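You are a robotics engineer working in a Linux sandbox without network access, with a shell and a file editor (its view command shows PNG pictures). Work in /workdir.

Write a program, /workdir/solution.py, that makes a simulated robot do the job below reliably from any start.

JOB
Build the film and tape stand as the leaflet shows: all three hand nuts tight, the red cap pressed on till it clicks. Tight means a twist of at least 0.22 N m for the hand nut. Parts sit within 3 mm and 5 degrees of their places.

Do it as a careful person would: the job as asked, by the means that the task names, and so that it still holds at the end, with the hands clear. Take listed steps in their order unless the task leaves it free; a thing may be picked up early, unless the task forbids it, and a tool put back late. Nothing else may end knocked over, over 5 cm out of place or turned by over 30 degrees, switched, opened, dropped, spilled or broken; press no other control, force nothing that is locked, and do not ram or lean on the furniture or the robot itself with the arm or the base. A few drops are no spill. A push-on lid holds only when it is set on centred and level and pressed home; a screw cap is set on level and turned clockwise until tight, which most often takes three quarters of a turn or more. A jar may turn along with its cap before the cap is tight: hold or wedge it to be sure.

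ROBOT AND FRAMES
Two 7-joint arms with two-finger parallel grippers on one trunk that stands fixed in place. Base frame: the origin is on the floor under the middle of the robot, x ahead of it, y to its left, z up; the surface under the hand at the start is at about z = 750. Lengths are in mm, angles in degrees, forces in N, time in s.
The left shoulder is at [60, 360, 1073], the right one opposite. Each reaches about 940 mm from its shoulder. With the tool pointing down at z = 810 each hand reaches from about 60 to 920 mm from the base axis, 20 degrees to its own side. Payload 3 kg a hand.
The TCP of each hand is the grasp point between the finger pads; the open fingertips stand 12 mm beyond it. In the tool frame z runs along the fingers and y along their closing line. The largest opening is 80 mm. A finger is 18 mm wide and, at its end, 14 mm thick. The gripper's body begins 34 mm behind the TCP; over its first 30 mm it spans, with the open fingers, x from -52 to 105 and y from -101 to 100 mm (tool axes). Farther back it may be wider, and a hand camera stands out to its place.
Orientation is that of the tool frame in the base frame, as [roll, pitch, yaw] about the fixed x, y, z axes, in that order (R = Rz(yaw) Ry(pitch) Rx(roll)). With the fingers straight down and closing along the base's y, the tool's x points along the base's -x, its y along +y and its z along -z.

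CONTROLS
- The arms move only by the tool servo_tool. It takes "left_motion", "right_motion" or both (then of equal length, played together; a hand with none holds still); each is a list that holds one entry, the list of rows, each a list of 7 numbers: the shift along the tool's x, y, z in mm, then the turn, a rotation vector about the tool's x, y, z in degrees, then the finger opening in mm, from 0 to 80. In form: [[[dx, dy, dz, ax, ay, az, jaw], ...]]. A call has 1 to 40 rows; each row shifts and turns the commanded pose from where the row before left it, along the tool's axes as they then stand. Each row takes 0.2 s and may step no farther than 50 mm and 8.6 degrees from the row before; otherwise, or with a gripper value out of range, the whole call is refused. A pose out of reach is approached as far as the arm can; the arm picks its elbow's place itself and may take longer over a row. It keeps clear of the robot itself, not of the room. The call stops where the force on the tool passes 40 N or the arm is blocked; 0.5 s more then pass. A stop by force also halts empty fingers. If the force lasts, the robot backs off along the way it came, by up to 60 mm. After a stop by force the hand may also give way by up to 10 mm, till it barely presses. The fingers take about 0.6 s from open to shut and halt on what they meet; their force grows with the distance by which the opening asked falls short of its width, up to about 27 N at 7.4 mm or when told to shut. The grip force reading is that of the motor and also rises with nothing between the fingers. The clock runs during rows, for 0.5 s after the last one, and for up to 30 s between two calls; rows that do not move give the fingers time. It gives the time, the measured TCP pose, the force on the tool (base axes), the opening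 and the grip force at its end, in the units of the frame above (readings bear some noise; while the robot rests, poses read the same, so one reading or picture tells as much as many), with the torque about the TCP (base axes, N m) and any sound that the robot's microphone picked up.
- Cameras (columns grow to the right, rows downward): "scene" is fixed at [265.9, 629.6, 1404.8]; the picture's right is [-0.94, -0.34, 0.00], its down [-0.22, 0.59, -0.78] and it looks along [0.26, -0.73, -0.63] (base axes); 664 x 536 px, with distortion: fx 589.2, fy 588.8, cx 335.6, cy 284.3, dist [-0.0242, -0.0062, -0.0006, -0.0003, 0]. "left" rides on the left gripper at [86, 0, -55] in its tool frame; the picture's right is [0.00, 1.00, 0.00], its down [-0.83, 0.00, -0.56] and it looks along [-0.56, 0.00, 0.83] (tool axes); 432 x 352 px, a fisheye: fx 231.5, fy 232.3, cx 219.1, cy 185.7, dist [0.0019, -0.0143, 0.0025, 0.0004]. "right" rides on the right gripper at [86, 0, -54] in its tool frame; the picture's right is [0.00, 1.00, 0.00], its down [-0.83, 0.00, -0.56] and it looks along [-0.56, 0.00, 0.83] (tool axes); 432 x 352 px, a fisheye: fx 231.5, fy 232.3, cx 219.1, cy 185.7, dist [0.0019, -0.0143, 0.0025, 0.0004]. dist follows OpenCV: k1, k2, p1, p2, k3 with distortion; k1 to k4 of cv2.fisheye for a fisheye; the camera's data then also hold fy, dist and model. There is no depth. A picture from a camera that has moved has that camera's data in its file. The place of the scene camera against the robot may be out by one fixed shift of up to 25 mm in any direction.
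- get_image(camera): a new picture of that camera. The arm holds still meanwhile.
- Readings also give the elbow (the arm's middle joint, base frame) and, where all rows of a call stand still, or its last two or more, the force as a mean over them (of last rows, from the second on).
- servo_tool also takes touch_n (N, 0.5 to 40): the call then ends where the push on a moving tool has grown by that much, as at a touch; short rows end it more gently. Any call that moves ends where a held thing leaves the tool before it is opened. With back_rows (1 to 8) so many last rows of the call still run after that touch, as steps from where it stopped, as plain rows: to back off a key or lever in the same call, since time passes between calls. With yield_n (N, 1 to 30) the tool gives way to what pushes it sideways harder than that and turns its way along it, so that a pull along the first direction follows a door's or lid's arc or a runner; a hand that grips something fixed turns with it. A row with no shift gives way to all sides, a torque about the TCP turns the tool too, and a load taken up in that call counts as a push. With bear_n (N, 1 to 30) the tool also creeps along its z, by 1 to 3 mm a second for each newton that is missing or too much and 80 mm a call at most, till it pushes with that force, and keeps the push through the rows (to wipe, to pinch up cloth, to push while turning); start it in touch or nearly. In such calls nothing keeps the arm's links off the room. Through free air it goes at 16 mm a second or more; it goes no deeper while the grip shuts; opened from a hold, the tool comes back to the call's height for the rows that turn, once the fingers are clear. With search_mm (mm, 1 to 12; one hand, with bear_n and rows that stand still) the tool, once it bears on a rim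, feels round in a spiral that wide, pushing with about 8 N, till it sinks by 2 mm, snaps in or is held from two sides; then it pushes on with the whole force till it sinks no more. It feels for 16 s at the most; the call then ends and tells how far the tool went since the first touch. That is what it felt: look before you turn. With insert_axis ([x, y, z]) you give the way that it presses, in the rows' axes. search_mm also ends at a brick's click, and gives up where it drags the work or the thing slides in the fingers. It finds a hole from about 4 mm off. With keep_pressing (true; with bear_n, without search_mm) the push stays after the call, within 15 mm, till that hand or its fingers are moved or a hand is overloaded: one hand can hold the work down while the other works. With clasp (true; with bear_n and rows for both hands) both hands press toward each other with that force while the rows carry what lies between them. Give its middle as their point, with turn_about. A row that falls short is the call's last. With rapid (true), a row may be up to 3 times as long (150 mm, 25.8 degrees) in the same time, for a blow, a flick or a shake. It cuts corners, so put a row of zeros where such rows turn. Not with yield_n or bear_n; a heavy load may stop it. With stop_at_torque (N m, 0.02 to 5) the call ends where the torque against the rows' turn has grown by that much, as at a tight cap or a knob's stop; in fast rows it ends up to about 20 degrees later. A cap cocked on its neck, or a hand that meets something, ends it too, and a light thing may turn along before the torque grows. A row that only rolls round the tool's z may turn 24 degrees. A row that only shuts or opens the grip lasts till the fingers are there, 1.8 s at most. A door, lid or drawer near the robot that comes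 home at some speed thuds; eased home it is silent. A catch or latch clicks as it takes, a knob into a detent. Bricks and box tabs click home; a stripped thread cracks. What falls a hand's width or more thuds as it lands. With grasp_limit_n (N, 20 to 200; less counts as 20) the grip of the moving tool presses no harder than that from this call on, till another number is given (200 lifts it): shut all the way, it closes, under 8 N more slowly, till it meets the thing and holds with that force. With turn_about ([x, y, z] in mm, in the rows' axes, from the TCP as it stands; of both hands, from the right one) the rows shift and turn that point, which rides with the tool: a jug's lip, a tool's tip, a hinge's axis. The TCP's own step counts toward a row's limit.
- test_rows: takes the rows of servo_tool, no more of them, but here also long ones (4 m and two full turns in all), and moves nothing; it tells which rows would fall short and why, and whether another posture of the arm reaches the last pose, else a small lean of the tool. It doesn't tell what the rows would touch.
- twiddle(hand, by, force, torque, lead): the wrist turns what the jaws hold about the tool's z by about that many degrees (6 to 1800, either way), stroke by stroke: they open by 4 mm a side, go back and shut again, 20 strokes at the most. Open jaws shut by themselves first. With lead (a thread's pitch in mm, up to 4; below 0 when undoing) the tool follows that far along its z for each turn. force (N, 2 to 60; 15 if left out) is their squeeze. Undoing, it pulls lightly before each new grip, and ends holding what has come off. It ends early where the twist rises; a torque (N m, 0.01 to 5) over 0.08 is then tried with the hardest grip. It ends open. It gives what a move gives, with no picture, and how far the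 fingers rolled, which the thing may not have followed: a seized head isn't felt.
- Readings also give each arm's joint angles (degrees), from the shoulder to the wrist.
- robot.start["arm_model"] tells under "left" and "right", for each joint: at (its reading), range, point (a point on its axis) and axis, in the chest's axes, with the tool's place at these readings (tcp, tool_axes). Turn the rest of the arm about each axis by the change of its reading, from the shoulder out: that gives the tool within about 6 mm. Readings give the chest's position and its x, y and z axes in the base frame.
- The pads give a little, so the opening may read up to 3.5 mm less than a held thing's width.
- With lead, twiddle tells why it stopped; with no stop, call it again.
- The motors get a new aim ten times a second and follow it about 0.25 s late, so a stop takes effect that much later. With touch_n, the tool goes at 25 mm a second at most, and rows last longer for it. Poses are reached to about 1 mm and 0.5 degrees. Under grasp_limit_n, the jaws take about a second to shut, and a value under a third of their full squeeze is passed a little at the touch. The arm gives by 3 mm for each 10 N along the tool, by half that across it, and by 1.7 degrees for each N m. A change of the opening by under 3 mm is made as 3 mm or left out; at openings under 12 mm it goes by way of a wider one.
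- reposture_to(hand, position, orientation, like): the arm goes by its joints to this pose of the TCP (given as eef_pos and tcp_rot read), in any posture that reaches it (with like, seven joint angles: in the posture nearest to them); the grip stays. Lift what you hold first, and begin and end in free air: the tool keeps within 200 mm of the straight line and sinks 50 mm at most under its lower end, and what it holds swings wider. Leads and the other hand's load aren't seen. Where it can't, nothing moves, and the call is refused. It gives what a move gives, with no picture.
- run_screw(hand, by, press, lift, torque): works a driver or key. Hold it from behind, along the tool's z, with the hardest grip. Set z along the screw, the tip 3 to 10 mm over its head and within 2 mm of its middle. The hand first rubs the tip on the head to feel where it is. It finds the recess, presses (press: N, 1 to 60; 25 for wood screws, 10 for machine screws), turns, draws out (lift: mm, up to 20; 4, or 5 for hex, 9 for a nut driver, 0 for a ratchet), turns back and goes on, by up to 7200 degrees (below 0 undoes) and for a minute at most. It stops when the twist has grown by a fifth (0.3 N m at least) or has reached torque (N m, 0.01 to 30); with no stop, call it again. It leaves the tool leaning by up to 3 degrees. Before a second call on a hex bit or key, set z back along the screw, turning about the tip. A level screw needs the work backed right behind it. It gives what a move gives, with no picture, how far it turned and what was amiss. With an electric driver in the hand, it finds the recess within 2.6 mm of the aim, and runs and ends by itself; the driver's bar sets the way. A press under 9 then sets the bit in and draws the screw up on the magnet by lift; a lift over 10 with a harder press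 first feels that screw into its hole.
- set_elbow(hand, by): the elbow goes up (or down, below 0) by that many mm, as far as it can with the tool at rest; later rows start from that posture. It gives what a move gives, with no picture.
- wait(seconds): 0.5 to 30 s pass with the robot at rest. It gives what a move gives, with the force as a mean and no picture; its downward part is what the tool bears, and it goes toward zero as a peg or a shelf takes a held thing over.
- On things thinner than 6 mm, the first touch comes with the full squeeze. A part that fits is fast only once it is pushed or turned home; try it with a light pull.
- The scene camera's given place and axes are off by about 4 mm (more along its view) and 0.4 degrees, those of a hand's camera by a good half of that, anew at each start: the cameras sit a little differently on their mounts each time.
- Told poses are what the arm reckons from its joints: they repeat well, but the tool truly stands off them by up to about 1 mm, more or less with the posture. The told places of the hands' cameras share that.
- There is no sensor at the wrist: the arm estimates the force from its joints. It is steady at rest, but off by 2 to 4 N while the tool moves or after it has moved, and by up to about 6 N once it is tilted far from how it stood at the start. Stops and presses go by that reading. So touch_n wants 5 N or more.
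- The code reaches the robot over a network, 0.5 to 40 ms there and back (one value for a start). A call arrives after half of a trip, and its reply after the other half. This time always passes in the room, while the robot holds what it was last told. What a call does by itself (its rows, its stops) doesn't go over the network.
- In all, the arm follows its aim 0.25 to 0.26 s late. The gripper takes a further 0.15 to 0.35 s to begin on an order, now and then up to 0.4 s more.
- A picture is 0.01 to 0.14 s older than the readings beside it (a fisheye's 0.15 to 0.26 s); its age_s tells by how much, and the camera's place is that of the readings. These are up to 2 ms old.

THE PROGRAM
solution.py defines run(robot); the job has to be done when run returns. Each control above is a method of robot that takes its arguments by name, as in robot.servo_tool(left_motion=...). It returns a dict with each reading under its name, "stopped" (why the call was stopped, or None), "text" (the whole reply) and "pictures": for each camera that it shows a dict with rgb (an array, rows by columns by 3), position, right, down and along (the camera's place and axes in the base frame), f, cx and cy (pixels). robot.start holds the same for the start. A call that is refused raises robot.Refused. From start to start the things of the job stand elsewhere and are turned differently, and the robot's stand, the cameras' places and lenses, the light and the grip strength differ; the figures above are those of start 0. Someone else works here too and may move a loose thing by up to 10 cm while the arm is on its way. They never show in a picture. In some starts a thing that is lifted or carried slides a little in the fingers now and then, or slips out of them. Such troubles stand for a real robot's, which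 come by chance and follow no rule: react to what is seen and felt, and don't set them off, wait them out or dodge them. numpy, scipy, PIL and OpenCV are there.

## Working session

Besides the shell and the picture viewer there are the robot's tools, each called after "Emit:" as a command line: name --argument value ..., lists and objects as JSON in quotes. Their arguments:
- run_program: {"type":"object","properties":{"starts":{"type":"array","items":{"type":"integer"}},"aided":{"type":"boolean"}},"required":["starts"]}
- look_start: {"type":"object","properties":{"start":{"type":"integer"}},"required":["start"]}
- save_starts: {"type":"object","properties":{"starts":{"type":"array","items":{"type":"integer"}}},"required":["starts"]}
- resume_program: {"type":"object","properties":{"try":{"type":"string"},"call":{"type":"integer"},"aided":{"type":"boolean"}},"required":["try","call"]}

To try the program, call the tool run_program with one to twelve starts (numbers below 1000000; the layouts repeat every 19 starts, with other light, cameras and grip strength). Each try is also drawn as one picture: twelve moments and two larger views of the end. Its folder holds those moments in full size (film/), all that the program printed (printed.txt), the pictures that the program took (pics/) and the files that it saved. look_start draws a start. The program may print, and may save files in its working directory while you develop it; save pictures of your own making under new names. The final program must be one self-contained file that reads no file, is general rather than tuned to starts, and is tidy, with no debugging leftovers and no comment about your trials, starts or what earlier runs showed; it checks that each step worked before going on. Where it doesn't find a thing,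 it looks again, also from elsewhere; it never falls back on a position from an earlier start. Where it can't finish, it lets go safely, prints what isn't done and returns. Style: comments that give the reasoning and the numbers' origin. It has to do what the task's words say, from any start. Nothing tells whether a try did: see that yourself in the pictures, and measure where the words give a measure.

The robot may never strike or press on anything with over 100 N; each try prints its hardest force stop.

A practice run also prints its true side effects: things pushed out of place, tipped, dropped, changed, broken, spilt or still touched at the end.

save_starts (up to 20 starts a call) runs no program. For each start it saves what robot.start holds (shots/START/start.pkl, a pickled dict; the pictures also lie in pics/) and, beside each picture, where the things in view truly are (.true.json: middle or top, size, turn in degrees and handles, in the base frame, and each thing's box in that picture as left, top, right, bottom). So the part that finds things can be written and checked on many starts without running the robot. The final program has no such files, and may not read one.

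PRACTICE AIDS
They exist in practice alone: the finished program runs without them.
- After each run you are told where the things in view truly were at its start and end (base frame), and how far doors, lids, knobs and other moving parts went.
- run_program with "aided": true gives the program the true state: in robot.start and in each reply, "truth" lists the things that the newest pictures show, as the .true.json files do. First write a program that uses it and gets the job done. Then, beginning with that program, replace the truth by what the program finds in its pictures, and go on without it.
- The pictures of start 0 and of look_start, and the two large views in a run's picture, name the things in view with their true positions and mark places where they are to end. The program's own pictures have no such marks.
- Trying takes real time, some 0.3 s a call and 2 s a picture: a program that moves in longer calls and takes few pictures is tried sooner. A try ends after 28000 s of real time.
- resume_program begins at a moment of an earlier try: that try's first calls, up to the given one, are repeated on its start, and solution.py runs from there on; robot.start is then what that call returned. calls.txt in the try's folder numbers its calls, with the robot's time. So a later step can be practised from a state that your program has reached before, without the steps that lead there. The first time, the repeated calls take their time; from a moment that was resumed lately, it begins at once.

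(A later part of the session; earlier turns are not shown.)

```bash
cd /workdir && wc -l src/*.py && cat src/a_head.py src/b_kit.py
```

```text
   48 src/a_head.py
   60 src/b_kit.py
  251 src/c_view.py
  102 src/d_base.py
  209 src/e_parts.py
  129 src/f_hand.py
  157 src/g_plan.py
  438 src/h_job.py
 1394 total
"""Builds the film and tape stand as its leaflet shows.

The hand cameras find the blue base, calibrate themselves on it and find the sixteen parts by
colour and outline.  Each part is then taken from above, measured in the fingers, felt onto its
post and checked in a picture.  Lengths are in mm, angles in degrees, forces in N.
"""
import copy
import itertools
from dataclasses import dataclass, field

import cv2
import numpy as np
from scipy.spatial.transform import Rotation

UP = np.array([0.0, 0.0, 1.0])
DOWN = np.diag([-1.0, 1.0, -1.0])       # tool axes with the fingers straight down


class Trouble(Exception):
    """A step did not work; the caller tries again or gives up."""


def turn(vector):
    """The matrix of a rotation vector in degrees."""
    return cv2.Rodrigues(np.radians(np.asarray(vector, float)))[0]


def unit(v):
    v = np.asarray(v, float)
    return v / np.maximum(np.linalg.norm(v, axis=-1, keepdims=True), 1e-9)


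def heading(angle):
    return np.array([np.cos(np.radians(angle)), np.sin(np.radians(angle)), 0.0])


def angle_between(a, b):
    return np.degrees(np.arccos(np.clip(np.dot(unit(a), unit(b)), -1, 1)))


def swing(a, b):
    """The rotation vector of the shortest turn from direction a to direction b."""
    axis = np.cross(a, b)
    if np.linalg.norm(axis) < 1e-6:
        axis = np.cross(a, [0.3, 0.9, 0.1])
    return unit(axis) * angle_between(a, b)


# ---------------------------------------------------------------------------------------------
# The kit.  All sizes were measured in hand-camera pictures and with the jaws.
# ---------------------------------------------------------------------------------------------

@dataclass(frozen=True, eq=False)
class Kind:
    """A sort of part.  All are round about their bore; heights count from the foot."""
    name: str
    tiers: tuple        # stacked cylinders: (radius, from, to)
    rings: tuple        # radii of further circles that show on the top face
    colour: str
    count: int
    grip: float         # height of the TCP when the part is gripped
    width: float        # what the jaws read on it
    wall: float = 0.0   # a roll too wide for the jaws is taken by its wall, this far off centre
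    soft: bool = False

    @property
    def height(self):
        return self.tiers[-1][2]

    @property
    def radius(self):
        return max(tier[0] for tier in self.tiers)


# The fingertips stand 12 mm beyond the TCP, so a grip lies at least 13 mm over what is below.
HUB = Kind('tape hub', ((46, 0, 2.7), (37.2, 2.7, 15), (34.5, 15, 18), (11, 18, 53)), (4.2,), 'grey', 2, 54, 21.6)
RED_ROLL = Kind('red tape roll', ((49.8, 0, 48),), (40.8, 38), 'red', 1, 50.5, 12.4, wall=44)
CLEAR_ROLL = Kind('clear tape roll', ((49.8, 0, 48),), (38,), 'tan', 1, 50.5, 12.4, wall=44)
DISC = Kind('cover disc', ((45.8, 0, 2.7), (10.8, 2.7, 18.7)), (4.1,), 'white', 2, 17, 21.4)
PAD = Kind('brake pad', ((23.8, 0, 8),), (4.1,), 'green', 1, 13, 38, soft=True)
SEAT = Kind('film seat', ((27, 0, 4.7), (18.5, 4.7, 18), (15.7, 18, 21)), (4.1,), 'grey', 1, 19, 36.5)
FILM = Kind('black film roll', ((27.9, 0, 99.5),), (21.8, 19), 'black', 1, 101, 55)
CONE = Kind('film cone', ((18.5, 0, 14.2), (27, 14.2, 18.3), (10.7, 18.3, 33)), (4.2,), 'orange', 1, 32, 20.2)
GUIDE = Kind('film guide', ((10.9, 0, 100),), (3.1,), 'yellow', 1, 96, 21.4)
SPACER = Kind('brass spacer', ((9.9, 0, 14),), (4.1,), 'yellow', 1, 13.5, 19.5)
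CAP = Kind('pin cap', ((8.8, 0, 16),), (), 'red', 1, 15, 17.1)
NUT = Kind('hand nut', ((9, 0, 6.5), (16.7, 6.5, 15.8), (15.4, 15.8, 17)), (4.3,), 'black', 3, 17.5, 32.2)
KINDS = (HUB, RED_ROLL, CLEAR_ROLL, DISC, PAD, SEAT, FILM, CONE, GUIDE, SPACER, CAP, NUT)

# The base: a blue plate with four posts (x, y from the middle of its top, radius, height).
PLATE = np.array([60.0, 172.0, 10.0])       # half depth, half width, thickness
POSTS = {'clear': (0.0, 115.0, 4.0, 84.5), 'fragile': (0.0, 3.0, 4.0, 84.5),
         'pin': (-40.0, -78.0, 3.0, 111.0), 'film': (15.0, -128.0, 4.0, 159.5)}

# The leaflet's steps: the part, its post, and the height of its foot over the plate when home.
# The middle nut comes first, as the camera swings close by the tall post while it is turned.
STEPS = ((PAD, 'film', 0), (HUB, 'fragile', 0), (HUB, 'clear', 0),
         (SEAT, 'film', 8), (RED_ROLL, 'fragile', 3), (CLEAR_ROLL, 'clear', 3),
         (FILM, 'film', 13), (DISC, 'clear', 53), (DISC, 'fragile', 53),
         (GUIDE, 'pin', 0), (CONE, 'film', 99),
         (CAP, 'pin', 100), (SPACER, 'film', 132),
         (NUT, 'fragile', 72), (NUT, 'clear', 72), (NUT, 'film', 146))

TABLE_Z = 750.0         # from the job's text
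SHEET = (420.0, 297.0)  # the leaflet is an A3 sheet that leans on a rest behind the kit
BOARD = 6.0             # the kit lies on a board this thick, some parts half off its edge
```

```bash
cd /workdir && cat src/h_job.py
```

```text
# ---------------------------------------------------------------------------------------------
# The job
# ---------------------------------------------------------------------------------------------

TOUCH = 8.0     # a touch: safely over the 2 to 4 N by which the force reading drifts in motion


def post_point(base, post, height):
    return on_base(base, [*POSTS[post][:2], height])


def on_post(base, kind, post, height):
    return Part(kind, post_point(base, post, height + kind.height / 2))


class Job:
    def __init__(self, robot):
        self.hands = [Hand(robot, 'left'), Hand(robot, 'right')]
        self.active = None      # the hand over the table; the other one is parked
        self.sheet = None
        self.loose = []         # the parts on the table
        self.done = []          # the steps that are finished
        self.overview = []      # views of the bare table, to find room for setting a part down

    # ----- what stands where -----

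    def stack(self, hand, skip_post=None):
        return [on_post(hand.base, *step) for step in self.done if step[1] != skip_post]

    def obstacles(self, hand, skip_parts=(), skip_post=None):
        parts = [p for p in self.loose if p not in skip_parts] + self.stack(hand, skip_post)
        posts = [post for name, post in POSTS.items() if name != skip_post]
        return np.vstack([fixtures(hand.base, posts, self.sheet), *map(surface, parts)])

    def wanted(self):
        """How many parts of each kind should be on the table."""
        gone = [step[0] for step in self.done] + [hand.load.kind for hand in self.hands if hand.load]
        return {kind: kind.count - gone.count(kind) for kind in KINDS if kind.count > gone.count(kind)}

    def search(self, hand, views):
        """The loose parts that these views show."""
        stack = self.stack(hand)

        def allowed(part, view):
            local = (part.middle - hand.base[:3]) @ turn([0, 0, hand.base[3]])
            return not (np.all(np.abs(local[:2]) < PLATE[:2]) or hidden(stack, view.eye, part.middle[None])[0]
                        or self.sheet is not None and behind_leaflet(self.sheet, view.eye, part.middle))
        return find_parts(views, self.wanted(), allowed)

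    def refresh(self, hand, view):
        """Notes parts that have turned up at new places in this view: someone else works here too."""
        seen = self.search(hand, [view])
        for new in seen:
            if new.rating > 0.9 and not any(overlap(new, old) and old.kind is not new.kind for old in self.loose):
                same = [old for old in self.loose if old.kind is new.kind]
                if not any(np.linalg.norm(new.middle - old.middle) < 10 for old in same):
                    unseen = [old for old in same if not any(np.linalg.norm(p.middle - old.middle) < 10 for p in seen)]
                    if len(same) < self.wanted()[new.kind]:
                        self.loose.append(new)
                    elif unseen:
                        old = min(unseen, key=lambda p: np.linalg.norm(p.middle - new.middle))
                        old.middle, old.axis = new.middle, new.axis

    # ----- getting about -----

    def park(self, hand):
        side = hand.base[1] if hand.base is not None else 0.0
        goal = Pose(np.array([400.0, side + 430 * hand.sign, 1070.0]))
        hand.move(*(route(hand, goal, self.obstacles(hand)) if hand.base is not None else [goal]))

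    def carry(self, hand, way, **options):
        """Moves to a pose, or along the waypoints that way() gives, and minds the load.

        The robot stops when it feels the load leave the fingers.  With a light grip that can be
        a false alarm, so a picture decides.
        """
        for _ in range(6):
            reply = hand.move(*(way() if callable(way) else [way]), **options)
            if 'left the tool' not in (reply['stopped'] or ''):
                break
            if hand.load:
                hand.move(rest=2)
                self.measure_load(hand, hand.look())
        return reply

    def travel(self, hand, goal, jaw=None):
        """Takes the hand to goal over everything in between, and lets it come to rest."""
        if self.active is not hand:
            self.park(self.hands[1 - self.hands.index(hand)])
            self.active = hand
        hand.jaw = hand.jaw if jaw is None else jaw
        obstacles = self.obstacles(hand)
        reply = self.carry(hand, lambda: route(hand, goal, obstacles), rest=2)
        if not reply['stopped'] and np.linalg.norm(hand.pose.pos - goal.pos) > 2:
            reply = self.carry(hand, goal, rest=2)
        if reply['stopped'] or np.linalg.norm(hand.pose.pos - goal.pos) > 6:
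            raise Trouble(f'the {hand.side} hand did not get through: {reply["stopped"] or "out of reach"}')

    def look_from(self, hand, offset, yaw, pitch):
        """A view from a place given against the base, or from as near to it as the arm gets."""
        pose = Pose.pitched(hand.base[:3] + offset, yaw, pitch)
        while hand.spare_reach(pose) < 10:
            pose = pose.at(pose.pos - 10 * heading(hand.bearing(pose.pos)))
        self.travel(hand, pose, jaw=80)
        return hand.look()

    # ----- the first look round -----

    def find_base(self):
        left, right = self.hands
        self.park(right)
        self.active = left
        views = []
        for x, y in ((420, 60), (420, -130), (560, 200), (330, 0)):
            left.move(Pose(np.array([x, y, 1090.0])), jaw=80, rest=2)
            views.append(left.look())
            base = rough_base(views)
            if base is not None:
                left.base = right.base = base
                return
        raise Trouble('the blue base is not in sight')

    def calibrate_hand(self, hand):
        """Circles the base 60 over its tallest post, with the camera on every side that the wrist allows."""
        views = [self.look_from(hand, 220 * UP - back * heading(yaw * hand.sign), yaw * hand.sign, pitch)
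                 for yaw, pitch, back in ((60, 0, 100), (0, 0, 100), (-70, 10, 150), (-140, -20, 0),
                                          (-70, -10, 45), (0, -15, 20))]
        base, mount, support = calibrate(views, rough_base(views) if rough_base(views) is not None else hand.base)
        if support < 0.6:
            raise Trouble('the base does not look as it should')
        hand.base, hand.mount, hand.wood = base, mount, wood_tint(views, base)
        for view in views:
            view.set_wood(hand.wood)
        self.overview += views

    def side_views(self, hand):
        """Three views of this hand's half of the table."""
        return [self.look_from(hand, np.array([x, y * hand.sign, 245.0]), 0, pitch)
                for x, y, pitch in ((110, 120, -10), (110, 340, -10), (-20, 340, -5))]

    def begin(self):
        self.find_base()
        views = []
        for hand in self.hands:
            self.calibrate_hand(hand)
            views += self.side_views(hand)
        self.sheet = find_leaflet(views, self.active.base)
        self.loose = self.search(self.active, views)

    def survey(self):
        """Looks over the whole table anew."""
        hands = sorted(self.hands, key=lambda hand: hand is not self.active)
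        views = [view for hand in hands for view in self.side_views(hand)]
        self.loose = self.search(self.active, views)

    # ----- taking a part -----

    def choose_place(self, hand, load, step):
        """The best pose in which this hand holds the load home on its post, or None."""
        kind, post, height = step
        foot = post_point(hand.base, post, max(height, POSTS[post][3] - 32 - kind.grip))
        options = [(0, holding_upright(load, foot, yaw)) for yaw in hand.yaws(foot, 10.6)]
        return best_pose(hand, options, kind.width + 16, self.obstacles(hand, skip_post=post))

    def choose_hand(self, part, step, skip_parts=()):
        """The best grip of either hand; one that cannot also reach the post has to pass the part on."""
        choices = []
        for hand in self.hands:
            choice = choose_grip(hand, part, self.obstacles(hand, skip_parts=(part, *skip_parts)))
            if choice:
                choice.cost += 3 * (hand is not self.active) - 0.02 * hand.sign * (part.middle[1] - hand.base[1])
                if step:
                    place = self.choose_place(hand, grip_pose(part, 0, 0, 1).to_tool(part), step)
                    choice.cost += min(place.cost, 30) if place else 45
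                choices.append(choice)
        return min(choices, key=lambda choice: choice.cost, default=None)

    def clear_way(self, part):
        """Moves aside the neighbour that keeps both hands from this part."""
        for other in sorted(self.loose, key=lambda p: np.linalg.norm(p.middle - part.middle))[1:5]:
            if self.choose_hand(part, None, (other,)) and self.choose_hand(other, None):
                self.set_down(self.pick(other, None), away=True)
                return
        raise Trouble(f'no hand gets at the {part.kind.name}')

    def approach(self, part, step):
        """Brings a hand over the part and looks, until the picture agrees with the planned grip."""
        views = []
        for _ in range(6):
            choice = self.choose_hand(part, step)
            if choice is None:
                self.clear_way(part)
                continue
            hand, kind = choice.hand, part.kind
            hover = choice.pose.raised(kind.height - kind.grip + 40)       # fingertips 28 over its top
            if views and hand is self.active and len(hand.aim.steps_to(hover, 7, 12)) == 1:
                return hand, hover, choice.pose
            views = views if hand is self.active else []
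            self.travel(hand, hover, jaw=opening(kind))
            view = hand.look()
            before = part.middle
            self.refresh(hand, view)
            views = [view] + (views[:1] if part.middle is before else [])
            # One view tells the height poorly, so the height found before is kept close.
            lean = 1 if kind.radius < 20 else 5
            fit = fit_part(views, slide(view, part, 6), (3, 3, 1.0 if part.middle is before else 3, lean, lean), (5, 3, 2, 1.5))
            if fit.tilt < 3:    # on the board's edge a part leans by 4 degrees or more
                fit = fit_part(views, Part(kind, fit.middle), (3, 3, 1, 0.01, 0.01), (2, 1.5))
            if judge([view], fit).rating < 0.7:
                self.loose.remove(part)
                raise Trouble(f'the {kind.name} is no longer where it was')
            part.middle, part.axis = fit.middle, fit.axis
        raise Trouble(f'no steady look at the {part.kind.name}')

    def measure_load(self, hand, view):
        """Finds how the part sits in the fingers.

        One view can hardly tell a slide down from a shift toward the camera or a small swing about
        the closing line.  Gravity favours the slide, so the others must fit clearly better.
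        """
        held, axes = hand.pose.to_world(hand.load), hand.pose.axes
        if held.kind.soft:
            view = view.squeezed((hand.width + 1) / (2 * held.kind.radius))
        fits = []
        for sag, swung in ((0, None), (4, None), (9, None), (0, 0), (0, 10), (0, -10), (0, 25), (0, -25)):
            rotation = turn((swung or 0) * axes[:, 1])
            axis = rotation @ held.axis
            start = Part(held.kind, hand.pose.pos + rotation @ (held.middle - hand.pose.pos) - sag * UP, axis)
            frame = np.c_[unit(np.cross(axes[:, 1], axis)), unit(np.cross(axis, np.cross(axes[:, 1], axis))), axis]
            spread = (0.4, 0.7, 3, 0.4, 0.4) if swung is None else (3, 1.5, 3, 1, 3)
            fit = judge([view], fit_part([view], start, spread, (7, 4, 2.5, 1.5, 1.5), frame))
            fit.evidence *= 1.2 if swung is None else 1.0
            fits.append(fit)
        best = max(fits, key=lambda fit: fit.evidence)
        if best.rating < 0.55 or hand.width < held.kind.width - 6:
            hand.load = None
            raise Trouble(f'the {held.kind.name} is not in the fingers')
        hand.load = hand.pose.to_tool(best)

    def pick(self, part, step):
        """Grips and lifts the part.  Returns the hand."""
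        kind = part.kind
        hand, hover, grip = self.approach(part, step)
        hand.move(hover)
        hand.move(grip, step=5, rest=1, touch_n=TOUCH)
        if np.linalg.norm(hand.pose.pos - grip.pos) > 4:
            hand.move(hover)
            raise Trouble(f'the fingers met something on the way to the {kind.name}')
        hand.move(jaw=0)
        if abs(hand.width - kind.width) > 4:
            hand.move(jaw=opening(kind))
            hand.move(hover)
            raise Trouble(f'the jaws missed the {kind.name}')
        self.loose.remove(part)
        hand.load = hand.pose.to_tool(part)
        hand.load.middle[1] = np.sign(hand.load.middle[1]) * kind.wall      # the jaws have centred it
        if self.carry(hand, hover.raised(10), step=15, rest=2)['stopped']:
            raise Trouble(f'the {kind.name} did not come up')
        self.measure_load(hand, hand.look())
        return hand

    # ----- setting a part down -----

    def plain(self, spot, radius):
        """Whether the table is bare wood round this spot, with no edge or step."""
        ring = np.array([spot + r * heading(a) for r in np.linspace(0, radius, 5) for a in range(0, 360, 20)])
        for view in self.overview:
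            pixels = view.project(ring)
            if view.shows(pixels).all() and view.read(view.colour('wood'), pixels).min() > 0.5:
                return True
        return False

    def set_down(self, hand, away=False):
        """Stands the held part on the free table before the base; away keeps it far from the posts."""
        kind, obstacles = hand.load.kind, self.obstacles(hand)
        options = []
        for gap, y in itertools.product((45, 85, 125), range(-280, 281, 40)):
            spot = on_base(hand.base, [-PLATE[0] - gap - kind.radius, y, TABLE_Z - PLATE_Z])
            room = (np.linalg.norm(obstacles[:, :2] - spot[:2], axis=1)).min() - kind.radius
            if room > 35 and self.plain(spot, kind.radius + 8):
                cost = (-0.2 * gap - 0.1 * y * hand.sign if away else 0.03 * abs(y)) + 0.3 * max(0, 90 - room)
                options += [(cost, holding_upright(hand.load, spot, yaw)) for yaw in hand.yaws(spot, 21)]
        choice = best_pose(hand, options, opening(kind), obstacles)
        if choice is None:
            raise Trouble(f'no room to set the {kind.name} down')
        self.travel(hand, choice.pose.raised(25))
        self.measure_load(hand, hand.look())
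        foot = choice.pose.to_world(hand.load).foot
        rest = holding_upright(hand.load, [*foot[:2], TABLE_Z], choice.pose.yaw)
        self.carry(hand, rest.raised(9), step=10)
        hand.move(rest.raised(-3), step=1.5, touch_n=TOUCH - 2)
        self.loose.append(Part(kind, np.array([*foot[:2], TABLE_Z + kind.height / 2])))
        hand.load = None
        hand.move(jaw=opening(kind))
        hand.move(hand.aim.raised(kind.height - kind.grip + 40), step=20)

    def fetch(self, step):
        """Returns a hand that holds a part for this step nearly upright and can reach its post."""
        kind, post, _ = step
        for _ in range(4):
            if not any(p.kind is kind for p in self.loose):
                self.survey()
            parts = [p for p in self.loose if p.kind is kind]
            if not parts:
                raise Trouble(f'no {kind.name} is in sight')
            costs = [getattr(self.choose_hand(p, step), 'cost', 1e3) for p in parts]
            hand = self.pick(parts[int(np.argmin(costs))], step)
            if angle_between(hand.load.axis, -UP) < 6 and self.choose_place(hand, hand.load, step):
                return hand
            self.set_down(hand)
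        raise Trouble(f'no good grip on the {kind.name}')

    # ----- putting a part on its post -----

    def check_base(self, hand, view):
        """Follows the base, which is loose and may creep as parts are felt onto its posts."""
        parts = self.stack(hand) + self.loose + ([hand.pose.to_world(hand.load)] if hand.load else [])
        base, (share, count) = track_base(view, hand.base, parts, 1.0)
        if share > 0.5 and count > 25:
            hand.base = base

    def lower(self, hand, step):
        """Lowers the held part along its post as far as it goes, or as the palm allows.

        It can catch on the post's tip and on ledges in its bore; there it is felt free.
        """
        kind, post, height = step

        def foot():
            return hand.pose.to_world(hand.load).foot[2] - hand.base[2]

        # The palm, 34 behind the TCP, must stay over the post: from there a part slides down by itself.
        palm = POSTS[post][3] - 32 + foot() - (hand.pose.pos[2] - hand.base[2])
        # A nut meets its thread 7 over its place, and the cap its catch 3 over it.
        seat = height + {NUT: 7, CAP: 3}.get(kind, 0)
        depth, enough = max(palm, seat - 3), max(palm, seat) + 3
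        for _ in range(5):
            reply = hand.move(hand.aim.raised(depth - foot()), step=3, touch_n=TOUCH)
            if foot() < enough:
                return True
            caught = foot()
            if 'force' not in (reply['stopped'] or ''):
                continue
            reply = hand.move(rest=3, bear_n=TOUCH, search_mm=4)
            if np.linalg.norm((hand.pose.to_world(hand.load).foot - post_point(hand.base, post, 0))[:2]) > 5:
                return False    # it has slid off the tip
            if kind.soft:       # the grip pinches its bore: it centres on the tip, and slides on when let go
                return 'two sides' in (reply['stopped'] or '')
            if foot() < enough:
                return True
            if foot() > caught - 1.5:
                return False
        return False

    def put_on(self, hand, step):
        """Threads the held part on its post."""
        kind, post, _ = step
        top = POSTS[post][3]
        yaw = self.choose_place(hand, hand.load, step).pose.yaw
        self.travel(hand, holding_upright(hand.load, post_point(hand.base, post, top + 16), yaw))
        for _ in range(4):
            view = hand.look()
            self.measure_load(hand, view)
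            self.check_base(hand, view)
            self.carry(hand, holding_upright(hand.load, post_point(hand.base, post, top + 5), yaw), step=8, rest=1)
            if self.lower(hand, step):
                return
            hand.move(hand.aim.raised(hand.base[2] + top + 16 - hand.pose.to_world(hand.load).foot[2]), step=10)
            hand.move(holding_upright(hand.load, post_point(hand.base, post, top + 16), yaw), rest=2)
        raise Trouble(f'the {kind.name} does not go on its post')

    def let_go(self, hand, step):
        """Opens a little (a roll's inner finger is close to the post) and rises clear of part and post."""
        kind, post, _ = step
        top = max(hand.pose.to_world(hand.load).foot[2] + kind.height, hand.base[2] + POSTS[post][3])
        hand.load = None
        hand.move(jaw=max(hand.jaw, kind.width + (7 if kind.wall else 16 if kind.soft else 12)), rest=3)
        hand.move(hand.aim.at_height(top + 40), step=20)

    def press_cap(self, hand):
        """Presses ever harder until the click; such a fit takes 5 to about 25 N."""
        for force in (12, 19, 26, 30):
            if hand.move(rest=6, bear_n=force).get('heard'):
                return True
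        return False

    def tighten(self, hand):
        """Runs the nut down its 1.25 mm thread, about six turns, to a twist well over the 0.22 N m asked."""
        for _ in range(5):
            reply = hand.twiddle(by=1800, force=20, lead=1.25, torque=0.3)
            if 'twist' in (reply['stopped'] or ''):
                return True
            if reply['stopped']:
                break
        return False

    def height_on_post(self, hand, step):
        """Looks at the post from the side; returns how far over its place the part sits, or None."""
        kind, post, height = step
        self.travel(hand, hand.aim.at(hand.aim.pos + 60 * heading(hand.aim.yaw + 180)))
        view = hand.look()
        self.check_base(hand, view)
        rises = np.arange(0, POSTS[post][3] - height + 3, 2.0)
        best = max((judge([view], on_post(hand.base, kind, post, height + rise)) for rise in rises), key=lambda p: p.evidence)
        best = judge([view], fit_part([view], best, (0.4, 0.4, 4, 0.5, 0.5)))
        return best.foot[2] - hand.base[2] - height if best.rating > 0.6 else None

    def mount(self, step):
        kind = step[0]
        hand = self.fetch(step)
        self.put_on(hand, step)
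        if kind is CAP and not self.press_cap(hand):
            print('no click')
        if kind is NUT and not self.tighten(hand):
            print('not tight')
        self.let_go(hand, step)
        self.done.append(step)
        rise = self.height_on_post(hand, step)
        print('RISE', rise)

    def build(self):
        self.begin()
        for step in STEPS[len(self.done):]:
            for attempt in range(3):
                try:
                    self.mount(step)
                    break
                except Trouble as trouble:
                    print(trouble)
                    if any(hand.load for hand in self.hands):
                        return
            else:
                return
        self.park(self.active)


def run(robot):
    Job(robot).build()
```

```bash
cd /workdir && cat src/c_view.py src/d_base.py
```

```text
# ---------------------------------------------------------------------------------------------
# Pictures
# ---------------------------------------------------------------------------------------------

def box_corners(low, high):
    return np.array(list(itertools.product(*zip(low, high))), float)


def finger_boxes(jaw):
    """Both fingers as (low, high) boxes in tool axes: tip, knuckle and root of each."""
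    boxes = []
    for inner, outer, back, front in ((0, 14, -5, 12), (0, 21, -16, -5), (0, 27, -34, -16)):
        for side in (1, -1):
            ys = sorted((side * (jaw / 2 + inner), side * (jaw / 2 + outer)))
            boxes.append(((-9, ys[0], back), (9, ys[1], front)))
    return boxes


def ramp(value, zero, one):
    return np.clip((value - zero) / (one - zero), 0, 1)


def colourless(a, b):
    return ramp(b, -0.08, -0.2) * ramp(a, -0.34, -0.25) * ramp(a, 0.05, -0.04)


# a = log(red / green) and b = log(green / blue), both less the wood's, and the log brightness.
# Each ramp spans the gap that was measured between that colour and its neighbours.
COLOURS = {
    'wood': lambda a, b, light: ramp(np.hypot(a + 0.02, b), 0.16, 0.09),
    'blue': lambda a, b, light: ramp(a + b, -0.62, -0.8) * ramp(b, -0.38, -0.48),
    'grey': lambda a, b, light: colourless(a, b) * ramp(light, -1.1, -0.7),
    'white': lambda a, b, light: colourless(a, b) * ramp(light, -0.5, -0.05),
    'black': lambda a, b, light: ramp(light + np.clip(b, -0.3, 0), -0.35, -0.75) * ramp(abs(a), 0.32, 0.22)
    * ramp(b, 0.3, 0.15),
    'red': lambda a, b, light: ramp(a, 0.15, 0.45) * ramp(b - 0.27 * a, 0.04, -0.04) * ramp(b, -0.42, -0.32),
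    'orange': lambda a, b, light: ramp(a - 0.3 * b, 0.12, 0.28) * ramp(b - 0.27 * a, -0.08, 0.02),
    'yellow': lambda a, b, light: ramp(b, 0.15, 0.45) * ramp(a - 0.3 * b, 0.15, 0.05),
    'green': lambda a, b, light: ramp(a, -0.15, -0.38) * ramp(b, -0.22, -0.12),
    'tan': lambda a, b, light: ramp(b, 0.02, 0.1) * ramp(abs(a), 0.25, 0.15) * ramp(b, 0.45, 0.35),
}


class View:
    """A hand camera's picture, with the tool's pose at that moment."""

    def __init__(self, picture, tcp, axes, jaw, mount, wood):
        self.picture, self.tcp, self.axes = picture, np.array(tcp), np.array(axes)
        self.told_axes = np.array([picture[k] for k in ('right', 'down', 'along')], float)
        self.focal = np.array([picture['f'], picture['fy']], float)
        self.centre = np.array([picture['cx'], picture['cy']], float)
        self.set_mount(mount)
        self.rgb = cv2.GaussianBlur(picture['rgb'].astype(np.float32), (0, 0), 0.6)
        self.free = self._free_pixels(jaw)
        # Log ratios of the channels keep a colour the same in light and in shadow.
        red, green, blue = cv2.split(np.log(cv2.GaussianBlur(self.rgb, (0, 0), 0.6) + 6))
        light = (red + green + blue) / 3
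        self.tint = np.dstack([red - green, green - blue, light - np.median(light[self.free > 0])])
        self.set_wood(wood)

    def set_wood(self, wood):
        """Sets the wood's tint, against which all colours are judged."""
        self.wood, self._maps = wood, {}

    def set_mount(self, mount):
        """Corrects the told camera pose by a shift and a turn in the camera's own axes."""
        self.eye = np.asarray(self.picture['position'], float) + mount[:3] @ self.told_axes
        self.frame = turn(mount[3:]) @ self.told_axes

    def squeezed(self, scale):
        """The same picture, for a model that the jaws have squeezed to this share of its width."""
        view = copy.copy(self)
        view.frame = self.frame @ self.axes @ np.diag([1, scale, 1]) @ self.axes.T
        return view

    def _bend(self, angle):
        k, a2 = self.picture['dist'], angle * angle
        return 1 + a2 * (k[0] + a2 * (k[1] + a2 * (k[2] + a2 * k[3])))

    def project(self, points):
        c = (np.asarray(points, float) - self.eye) @ self.frame.T
        off_axis = np.maximum(np.hypot(c[..., 0], c[..., 1]), 1e-9)
        angle = np.minimum(np.arctan2(off_axis, c[..., 2]), 1.6)    # the lens model ends there
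        return c[..., :2] * (angle * self._bend(angle) / off_axis)[..., None] * self.focal + self.centre

    def rays(self, pixels):
        flat = (np.asarray(pixels, float) - self.centre) / self.focal
        bent = angle = np.maximum(np.linalg.norm(flat, axis=-1), 1e-9)
        for _ in range(5):
            angle = bent / self._bend(angle)
        sideways = flat * (np.sin(angle) / bent)[..., None]
        return np.concatenate([sideways, np.cos(angle)[..., None]], -1) @ np.linalg.inv(self.frame).T

    def on_level(self, pixels, z):
        """Where the pixels' rays meet the level z (very far off for rays that do not sink)."""
        rays = self.rays(pixels)
        return self.eye + rays * ((z - self.eye[2]) / np.minimum(rays[..., 2], -1e-3))[..., None]

    def _free_pixels(self, jaw):
        """1 where the picture shows the room, 0 on the hand and outside the lens's circle."""
        free = np.zeros(self.rgb.shape[:2], np.uint8)
        cv2.circle(free, tuple(self.centre.round().astype(int)), int(self.focal[0]), 1, -1)
        hand = np.zeros_like(free)
        palm = [((-22, y, -60), (22, y + 17, -34)) for y in range(-102, 102, 17)]
        for low, high in finger_boxes(jaw) + palm:
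            corners = self.project(self.tcp + box_corners(low, high) @ self.axes.T)
            cv2.fillConvexPoly(hand, cv2.convexHull(corners.round().astype(np.int32)), 1)
        free[cv2.dilate(hand, np.ones((7, 7), np.uint8)) > 0] = 0
        free[[0, 1, -2, -1], :] = free[:, [0, 1, -2, -1]] = 0
        return free

    @staticmethod
    def read(image, pixels):
        """Bilinear samples of an image at an array of pixels; 0 outside."""
        pixels = np.asarray(pixels, np.float32)
        flat = np.clip(pixels.reshape(-1, 2), -9, 9999)
        grid = np.resize(flat, (len(flat) // 1024 + 1, 1024, 2)) if len(flat) else np.zeros((1, 1, 2), np.float32)
        values = cv2.remap(image, grid, None, cv2.INTER_LINEAR).reshape(-1, *image.shape[2:])
        return values[:len(flat)].reshape(pixels.shape[:-1] + image.shape[2:])

    def shows(self, pixels):
        return self.read(self.free, pixels) > 0

    def colour(self, name):
        """How far each pixel is of this colour, from 0 to 1."""
        if name not in self._maps:
            self._maps[name] = COLOURS[name](*cv2.split(self.tint - np.float32(self.wood))).astype(np.float32)
        return self._maps[name]

    def edge_strength(self, pixels, normals):
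        """A blurred measure, from 0 to 1, of the edges that run across these normals."""
        if 'edges' not in self._maps:
            level = 8 * (self.rgb.mean(-1, keepdims=True) + 40)
            du, dv = (cv2.Sobel(self.rgb, -1, *order) / level for order in ((1, 0), (0, 1)))
            products = np.dstack([(du * du).sum(-1), (du * dv).sum(-1), (dv * dv).sum(-1)])
            self._maps['edges'] = cv2.GaussianBlur(products, (0, 0), 0.8)
        uu, uv, vv = np.moveaxis(self.read(self._maps['edges'], pixels), -1, 0)
        u, v = normals[:, 0], normals[:, 1]
        across = uu * u * u + 2 * uv * u * v + vv * v * v
        strength = np.sqrt(np.maximum(2 * across - uu - vv, 0))
        return strength / (strength + 0.06)

    def contrast(self, pixels, normals, offsets):
        """Relative change of colour across each pixel's normal, at these offsets along it."""
        along = normals[:, ::-1] * [1, -1]
        lines = pixels[:, None] + offsets[None, :, None] * normals[:, None]

        def band(shift):        # three taps along the edge calm the grain
            return sum(self.read(self.rgb, lines + (shift * normals + t * along)[:, None]) for t in (-1, 0, 1)) / 3
        before, after = band(-0.6), band(0.6)
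        level = self.read(self.rgb, pixels).mean(-1)[:, None] + 40
        return np.linalg.norm(after - before, axis=-1) / level

    def find_edges(self, pixels, normals, reach):
        """The offset of the best edge within reach of each pixel, and a weight from 0 to 1."""
        offsets = np.arange(-reach - 0.5, reach + 0.51, 0.5)
        strength = self.contrast(pixels, normals, offsets)
        mid = strength[:, 1:-1]
        peak = (mid >= strength[:, :-2]) & (mid > strength[:, 2:])
        merit = peak * np.sqrt(mid) * np.exp(-0.5 * (offsets[1:-1] / (0.8 * reach)) ** 2)
        rows, best = np.arange(len(pixels)), merit.argmax(1) + 1
        a, b, c = (strength[rows, best + k] for k in (-1, 0, 1))
        offset = offsets[best] + 0.25 * (a - c) / np.minimum(a - 2 * b + c, -1e-6)
        found = merit.max(1) > 0
        # Wood grain and noise give a contrast of up to about 0.04.
        return np.where(found, offset, 0), found * np.clip((b - 0.03) / 0.08, 0, 1)


def edge_normals(pixels, ahead):
    along = unit(ahead - pixels)
    return along[:, ::-1] * [1, -1]


def fit_outline(views, outline, to_pixels, start, spread, reaches):
    """Moves a model until its outline lies on the pictures' edges.

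    outline(view, p) gives visible points and tangents in the model's own axes, and
    to_pixels(view, p, points) their pixels.  The parameters p are held to start by a prior of
    this spread; each round looks for edges within the next reach.  Returns p and, for each view,
    the share of the outline that has an edge within a pixel, and the number of its points.
    """
    start, spread = np.array(start, float), np.array(spread, float)
    p, support = start.copy(), []
    for reach in reaches:
        slopes, gaps, weights, support = [], [], [], []
        for view in views:
            points, tangents = outline(view, p)
            pixels = to_pixels(view, p, points)
            shown = view.shows(pixels)
            points, tangents, pixels = points[shown], tangents[shown], pixels[shown]
            if len(points) < 8:
                support.append((0.0, 0))
                continue
            normals = edge_normals(pixels, to_pixels(view, p, points + 0.2 * tangents))
            gap, weight = view.find_edges(pixels, normals, reach)
            slopes.append(np.stack([((to_pixels(view, p + step, points) - pixels) * normals).sum(1) / 0.05
                                    for step in 0.05 * np.eye(len(p))], 1))
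            gaps.append(gap)
            weights.append(weight * min(1, 60 / len(points)))   # errors along an edge go together
            support.append((np.mean(weight * (np.abs(gap) < 1.0)), len(points)))
        if not slopes:
            break
        slope, gap, weight = np.vstack(slopes), np.concatenate(gaps), np.concatenate(weights)
        step = np.zeros(len(p))
        for scale in (1.0, 0.5, 0.3, 0.3):      # reweighting drops shadows and other things' edges
            w = weight / (1 + ((gap - slope @ step) / max(scale * reach, 0.5)) ** 2) ** 2
            step = np.linalg.solve(slope.T @ (slope * w[:, None]) + np.diag(spread ** -2.0),
                                   slope.T @ (w * gap) + (start - p) / spread ** 2)
        p = p + step
    return p, support


def ray_hits(tiers, eye, targets, shrink=0.0, stop_short=False):
    """Which rays from eye through targets (the part's own axes) meet the stacked cylinders."""
    d = targets - eye
    d[:, 2] += 1e-9
    a, b = (d[:, :2] ** 2).sum(1) + 1e-12, d[:, :2] @ eye[:2]
    hit = np.zeros(len(targets), bool)
    for radius, low, high in tiers:
        root = b * b - a * (eye[:2] @ eye[:2] - (radius - shrink) ** 2)
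        half = np.sqrt(np.maximum(root, 0))
        ends = np.sort([(low + shrink - eye[2]) / d[:, 2], (high - shrink - eye[2]) / d[:, 2]], 0)
        enter = np.maximum(np.maximum((-b - half) / a, ends[0]), 0)
        leave = np.minimum((-b + half) / a, ends[1])
        hit |= (root > 0) & (enter < (np.minimum(leave, 1) if stop_short else leave))
    return hit


def round_outline(tiers, rings, eye, spacing):
    """Visible points and tangents of the rims and flanks of stacked cylinders, seen from eye."""
    points, tangents = [], []
    # A thin tier on top of another stands for a chamfer, which has no lower rim of its own.
    circles = [(r, high) for r, _, high in tiers] + [(r, low) for r, low, high in tiers if low == 0 or high - low > 3]
    circles += [(r, tiers[-1][2]) for r in rings]
    for radius, z in circles:
        a = np.linspace(0, 2 * np.pi, int(np.clip(2 * np.pi * radius / spacing, 8, 90)), endpoint=False)
        points.append(np.c_[radius * np.cos(a), radius * np.sin(a), np.full(len(a), z)])
        tangents.append(np.c_[-np.sin(a), np.cos(a), 0 * a])
    for radius, low, high in tiers:
        if np.hypot(*eye[:2]) > radius:
            n = int(np.clip((high - low) / spacing, 0, 30))
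            zs = low + (np.arange(n) + 0.5) * (high - low) / max(n, 1)
            for side in (1, -1):
                a = np.arctan2(eye[1], eye[0]) + side * np.arccos(radius / np.hypot(*eye[:2]))
                points.append(np.c_[np.full(n, radius * np.cos(a)), np.full(n, radius * np.sin(a)), zs])
                tangents.append(np.tile(UP, (n, 1)))
    points, tangents = np.vstack(points), np.vstack(tangents)
    seen = ~ray_hits(tiers, eye, points, shrink=0.15, stop_short=True)
    return points[seen], tangents[seen]


# ---------------------------------------------------------------------------------------------
# The base, and the hand cameras' calibration on it
# ---------------------------------------------------------------------------------------------

PLATE_Z = TABLE_Z + BOARD + PLATE[2]
# The job's text: a hand camera sits about 2 mm (more along its view) and 0.25 degrees off.
MOUNT_SPREAD = (2.0, 2.0, 3.0, 0.3, 0.3, 0.3)


def on_base(base, points):
    """Points given in the plate's axes, in the robot's frame; base is (x, y, z, yaw)."""
    return base[:3] + np.asarray(points, float) @ turn([0, 0, base[3]]).T


def rough_base(views):
    """The pose of the plate's rectangle that best covers the blue seen from above, or None."""
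    cell = 3.0
    size = tuple(int(round(2 * half / cell)) | 1 for half in PLATE[1::-1])
    xs, ys = np.meshgrid(np.arange(150, 950, cell), np.arange(-600, 600, cell), indexing='ij')
    blue, wood = np.zeros(xs.shape, np.float32), np.zeros(xs.shape, np.float32)
    for view in views:
        pixels = view.project(np.dstack([xs, ys, np.full(xs.shape, PLATE_Z)]))
        blue = np.maximum(blue, view.read(view.colour('blue'), pixels) * view.shows(pixels))
        wood = np.maximum(wood, view.read(view.colour('wood'), pixels) * view.shows(pixels))
    plan = blue - 0.5 * wood * (1 - blue)
    best, pose = 0.3, None          # a full stand hides up to about half of the plate
    for yaw in np.arange(-44, 45, 2.0):
        warp = cv2.getRotationMatrix2D((xs.shape[1] / 2, xs.shape[0] / 2), -yaw, 1)
        cover = cv2.blur(cv2.warpAffine(plan, warp, xs.shape[::-1]), size)
        _, value, _, at = cv2.minMaxLoc(cover)
        if value > best:
            column, row = cv2.invertAffineTransform(warp) @ [*at, 1]
            best, pose = value, np.array([xs[0, 0] + cell * row, ys[0, 0] + cell * column, PLATE_Z, yaw])
    return pose


def base_outline(eye, posts):
    """Visible edges of the plate (bevelled by about 1 mm) and of these posts, in its axes."""
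    points, tangents = [], []
    for across, side in itertools.product((0, 1), (1, -1)):
        along = np.eye(3)[1 - across]
        line = np.arange(3 - PLATE[1 - across], PLATE[1 - across] - 3, 5.0)[:, None] * along
        line[:, across] = side * PLATE[across]
        for z in (-1.0, 2 - PLATE[2]) if side * eye[across] > PLATE[across] else (-1.0,):
            points.append(line + z * UP)
            tangents.append(np.tile(along, (len(line), 1)))
    for x, y, radius, height in posts:
        rim, tangent = round_outline(((radius, 0, height),), (), eye - [x, y, 0], 6.0)
        points.append(rim + [x, y, 0])
        tangents.append(tangent)
    return np.vstack(points), np.vstack(tangents)


def calibrate(views, base):
    """Fits the base's pose and the camera's mount together to one hand's views of the bare base.

    The views differ in yaw and pitch, which tells the camera's shift from the base's.
    """
    def outline(view, p):
        view.set_mount(p[4:])
        return base_outline((view.eye - p[:3]) @ turn([0, 0, p[3]]), POSTS.values())

    def to_pixels(view, p, points):
        view.set_mount(p[4:])
        return view.project(on_base(p, points))

    p, support = fit_outline(views, outline, to_pixels, [*base, *np.zeros(6)],
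                             (15, 15, 0.7, 5, *MOUNT_SPREAD), (9, 6, 4, 3, 2, 2, 1.5, 1.5))
    for view in views:
        view.set_mount(p[4:])
    return p[:4], p[4:], np.mean([share for share, _ in support])


def hidden(parts, eye, points):
    """Which points lie behind one of these parts, seen from eye."""
    behind = np.zeros(len(points), bool)
    for part in parts:
        frame = part.frame
        behind |= ray_hits(part.kind.tiers, (eye - part.foot) @ frame, (points - part.foot) @ frame,
                           shrink=-2.0, stop_short=True)
    return behind


def track_base(view, base, parts, spread):
    """The base's pose refitted to the plate edges that the parts leave in view, and their support."""
    def outline(view, p):
        points, tangents = base_outline((view.eye - p[:3]) @ turn([0, 0, p[3]]), ())
        seen = ~hidden(parts, view.eye, on_base(p, points))
        return points[seen], tangents[seen]

    p, support = fit_outline([view], outline, lambda view, p, points: view.project(on_base(p, points)), base,
                             (spread, spread, 0.3, spread / 2), (7, 4, 2.5, 1.5, 1.5))
    return p, support[0]


def wood_tint(views, base):
    """The board's colour just behind the plate: the reference against a camera's colour cast."""
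    strip = on_base(base, [(x, y, -PLATE[2]) for x in range(75, 111, 7) for y in range(-170, 171, 5)])
    seen = [view.read(view.tint, view.project(strip))[view.shows(view.project(strip))] for view in views]
    return np.median(np.vstack(seen), 0) * [1, 1, 0]
```

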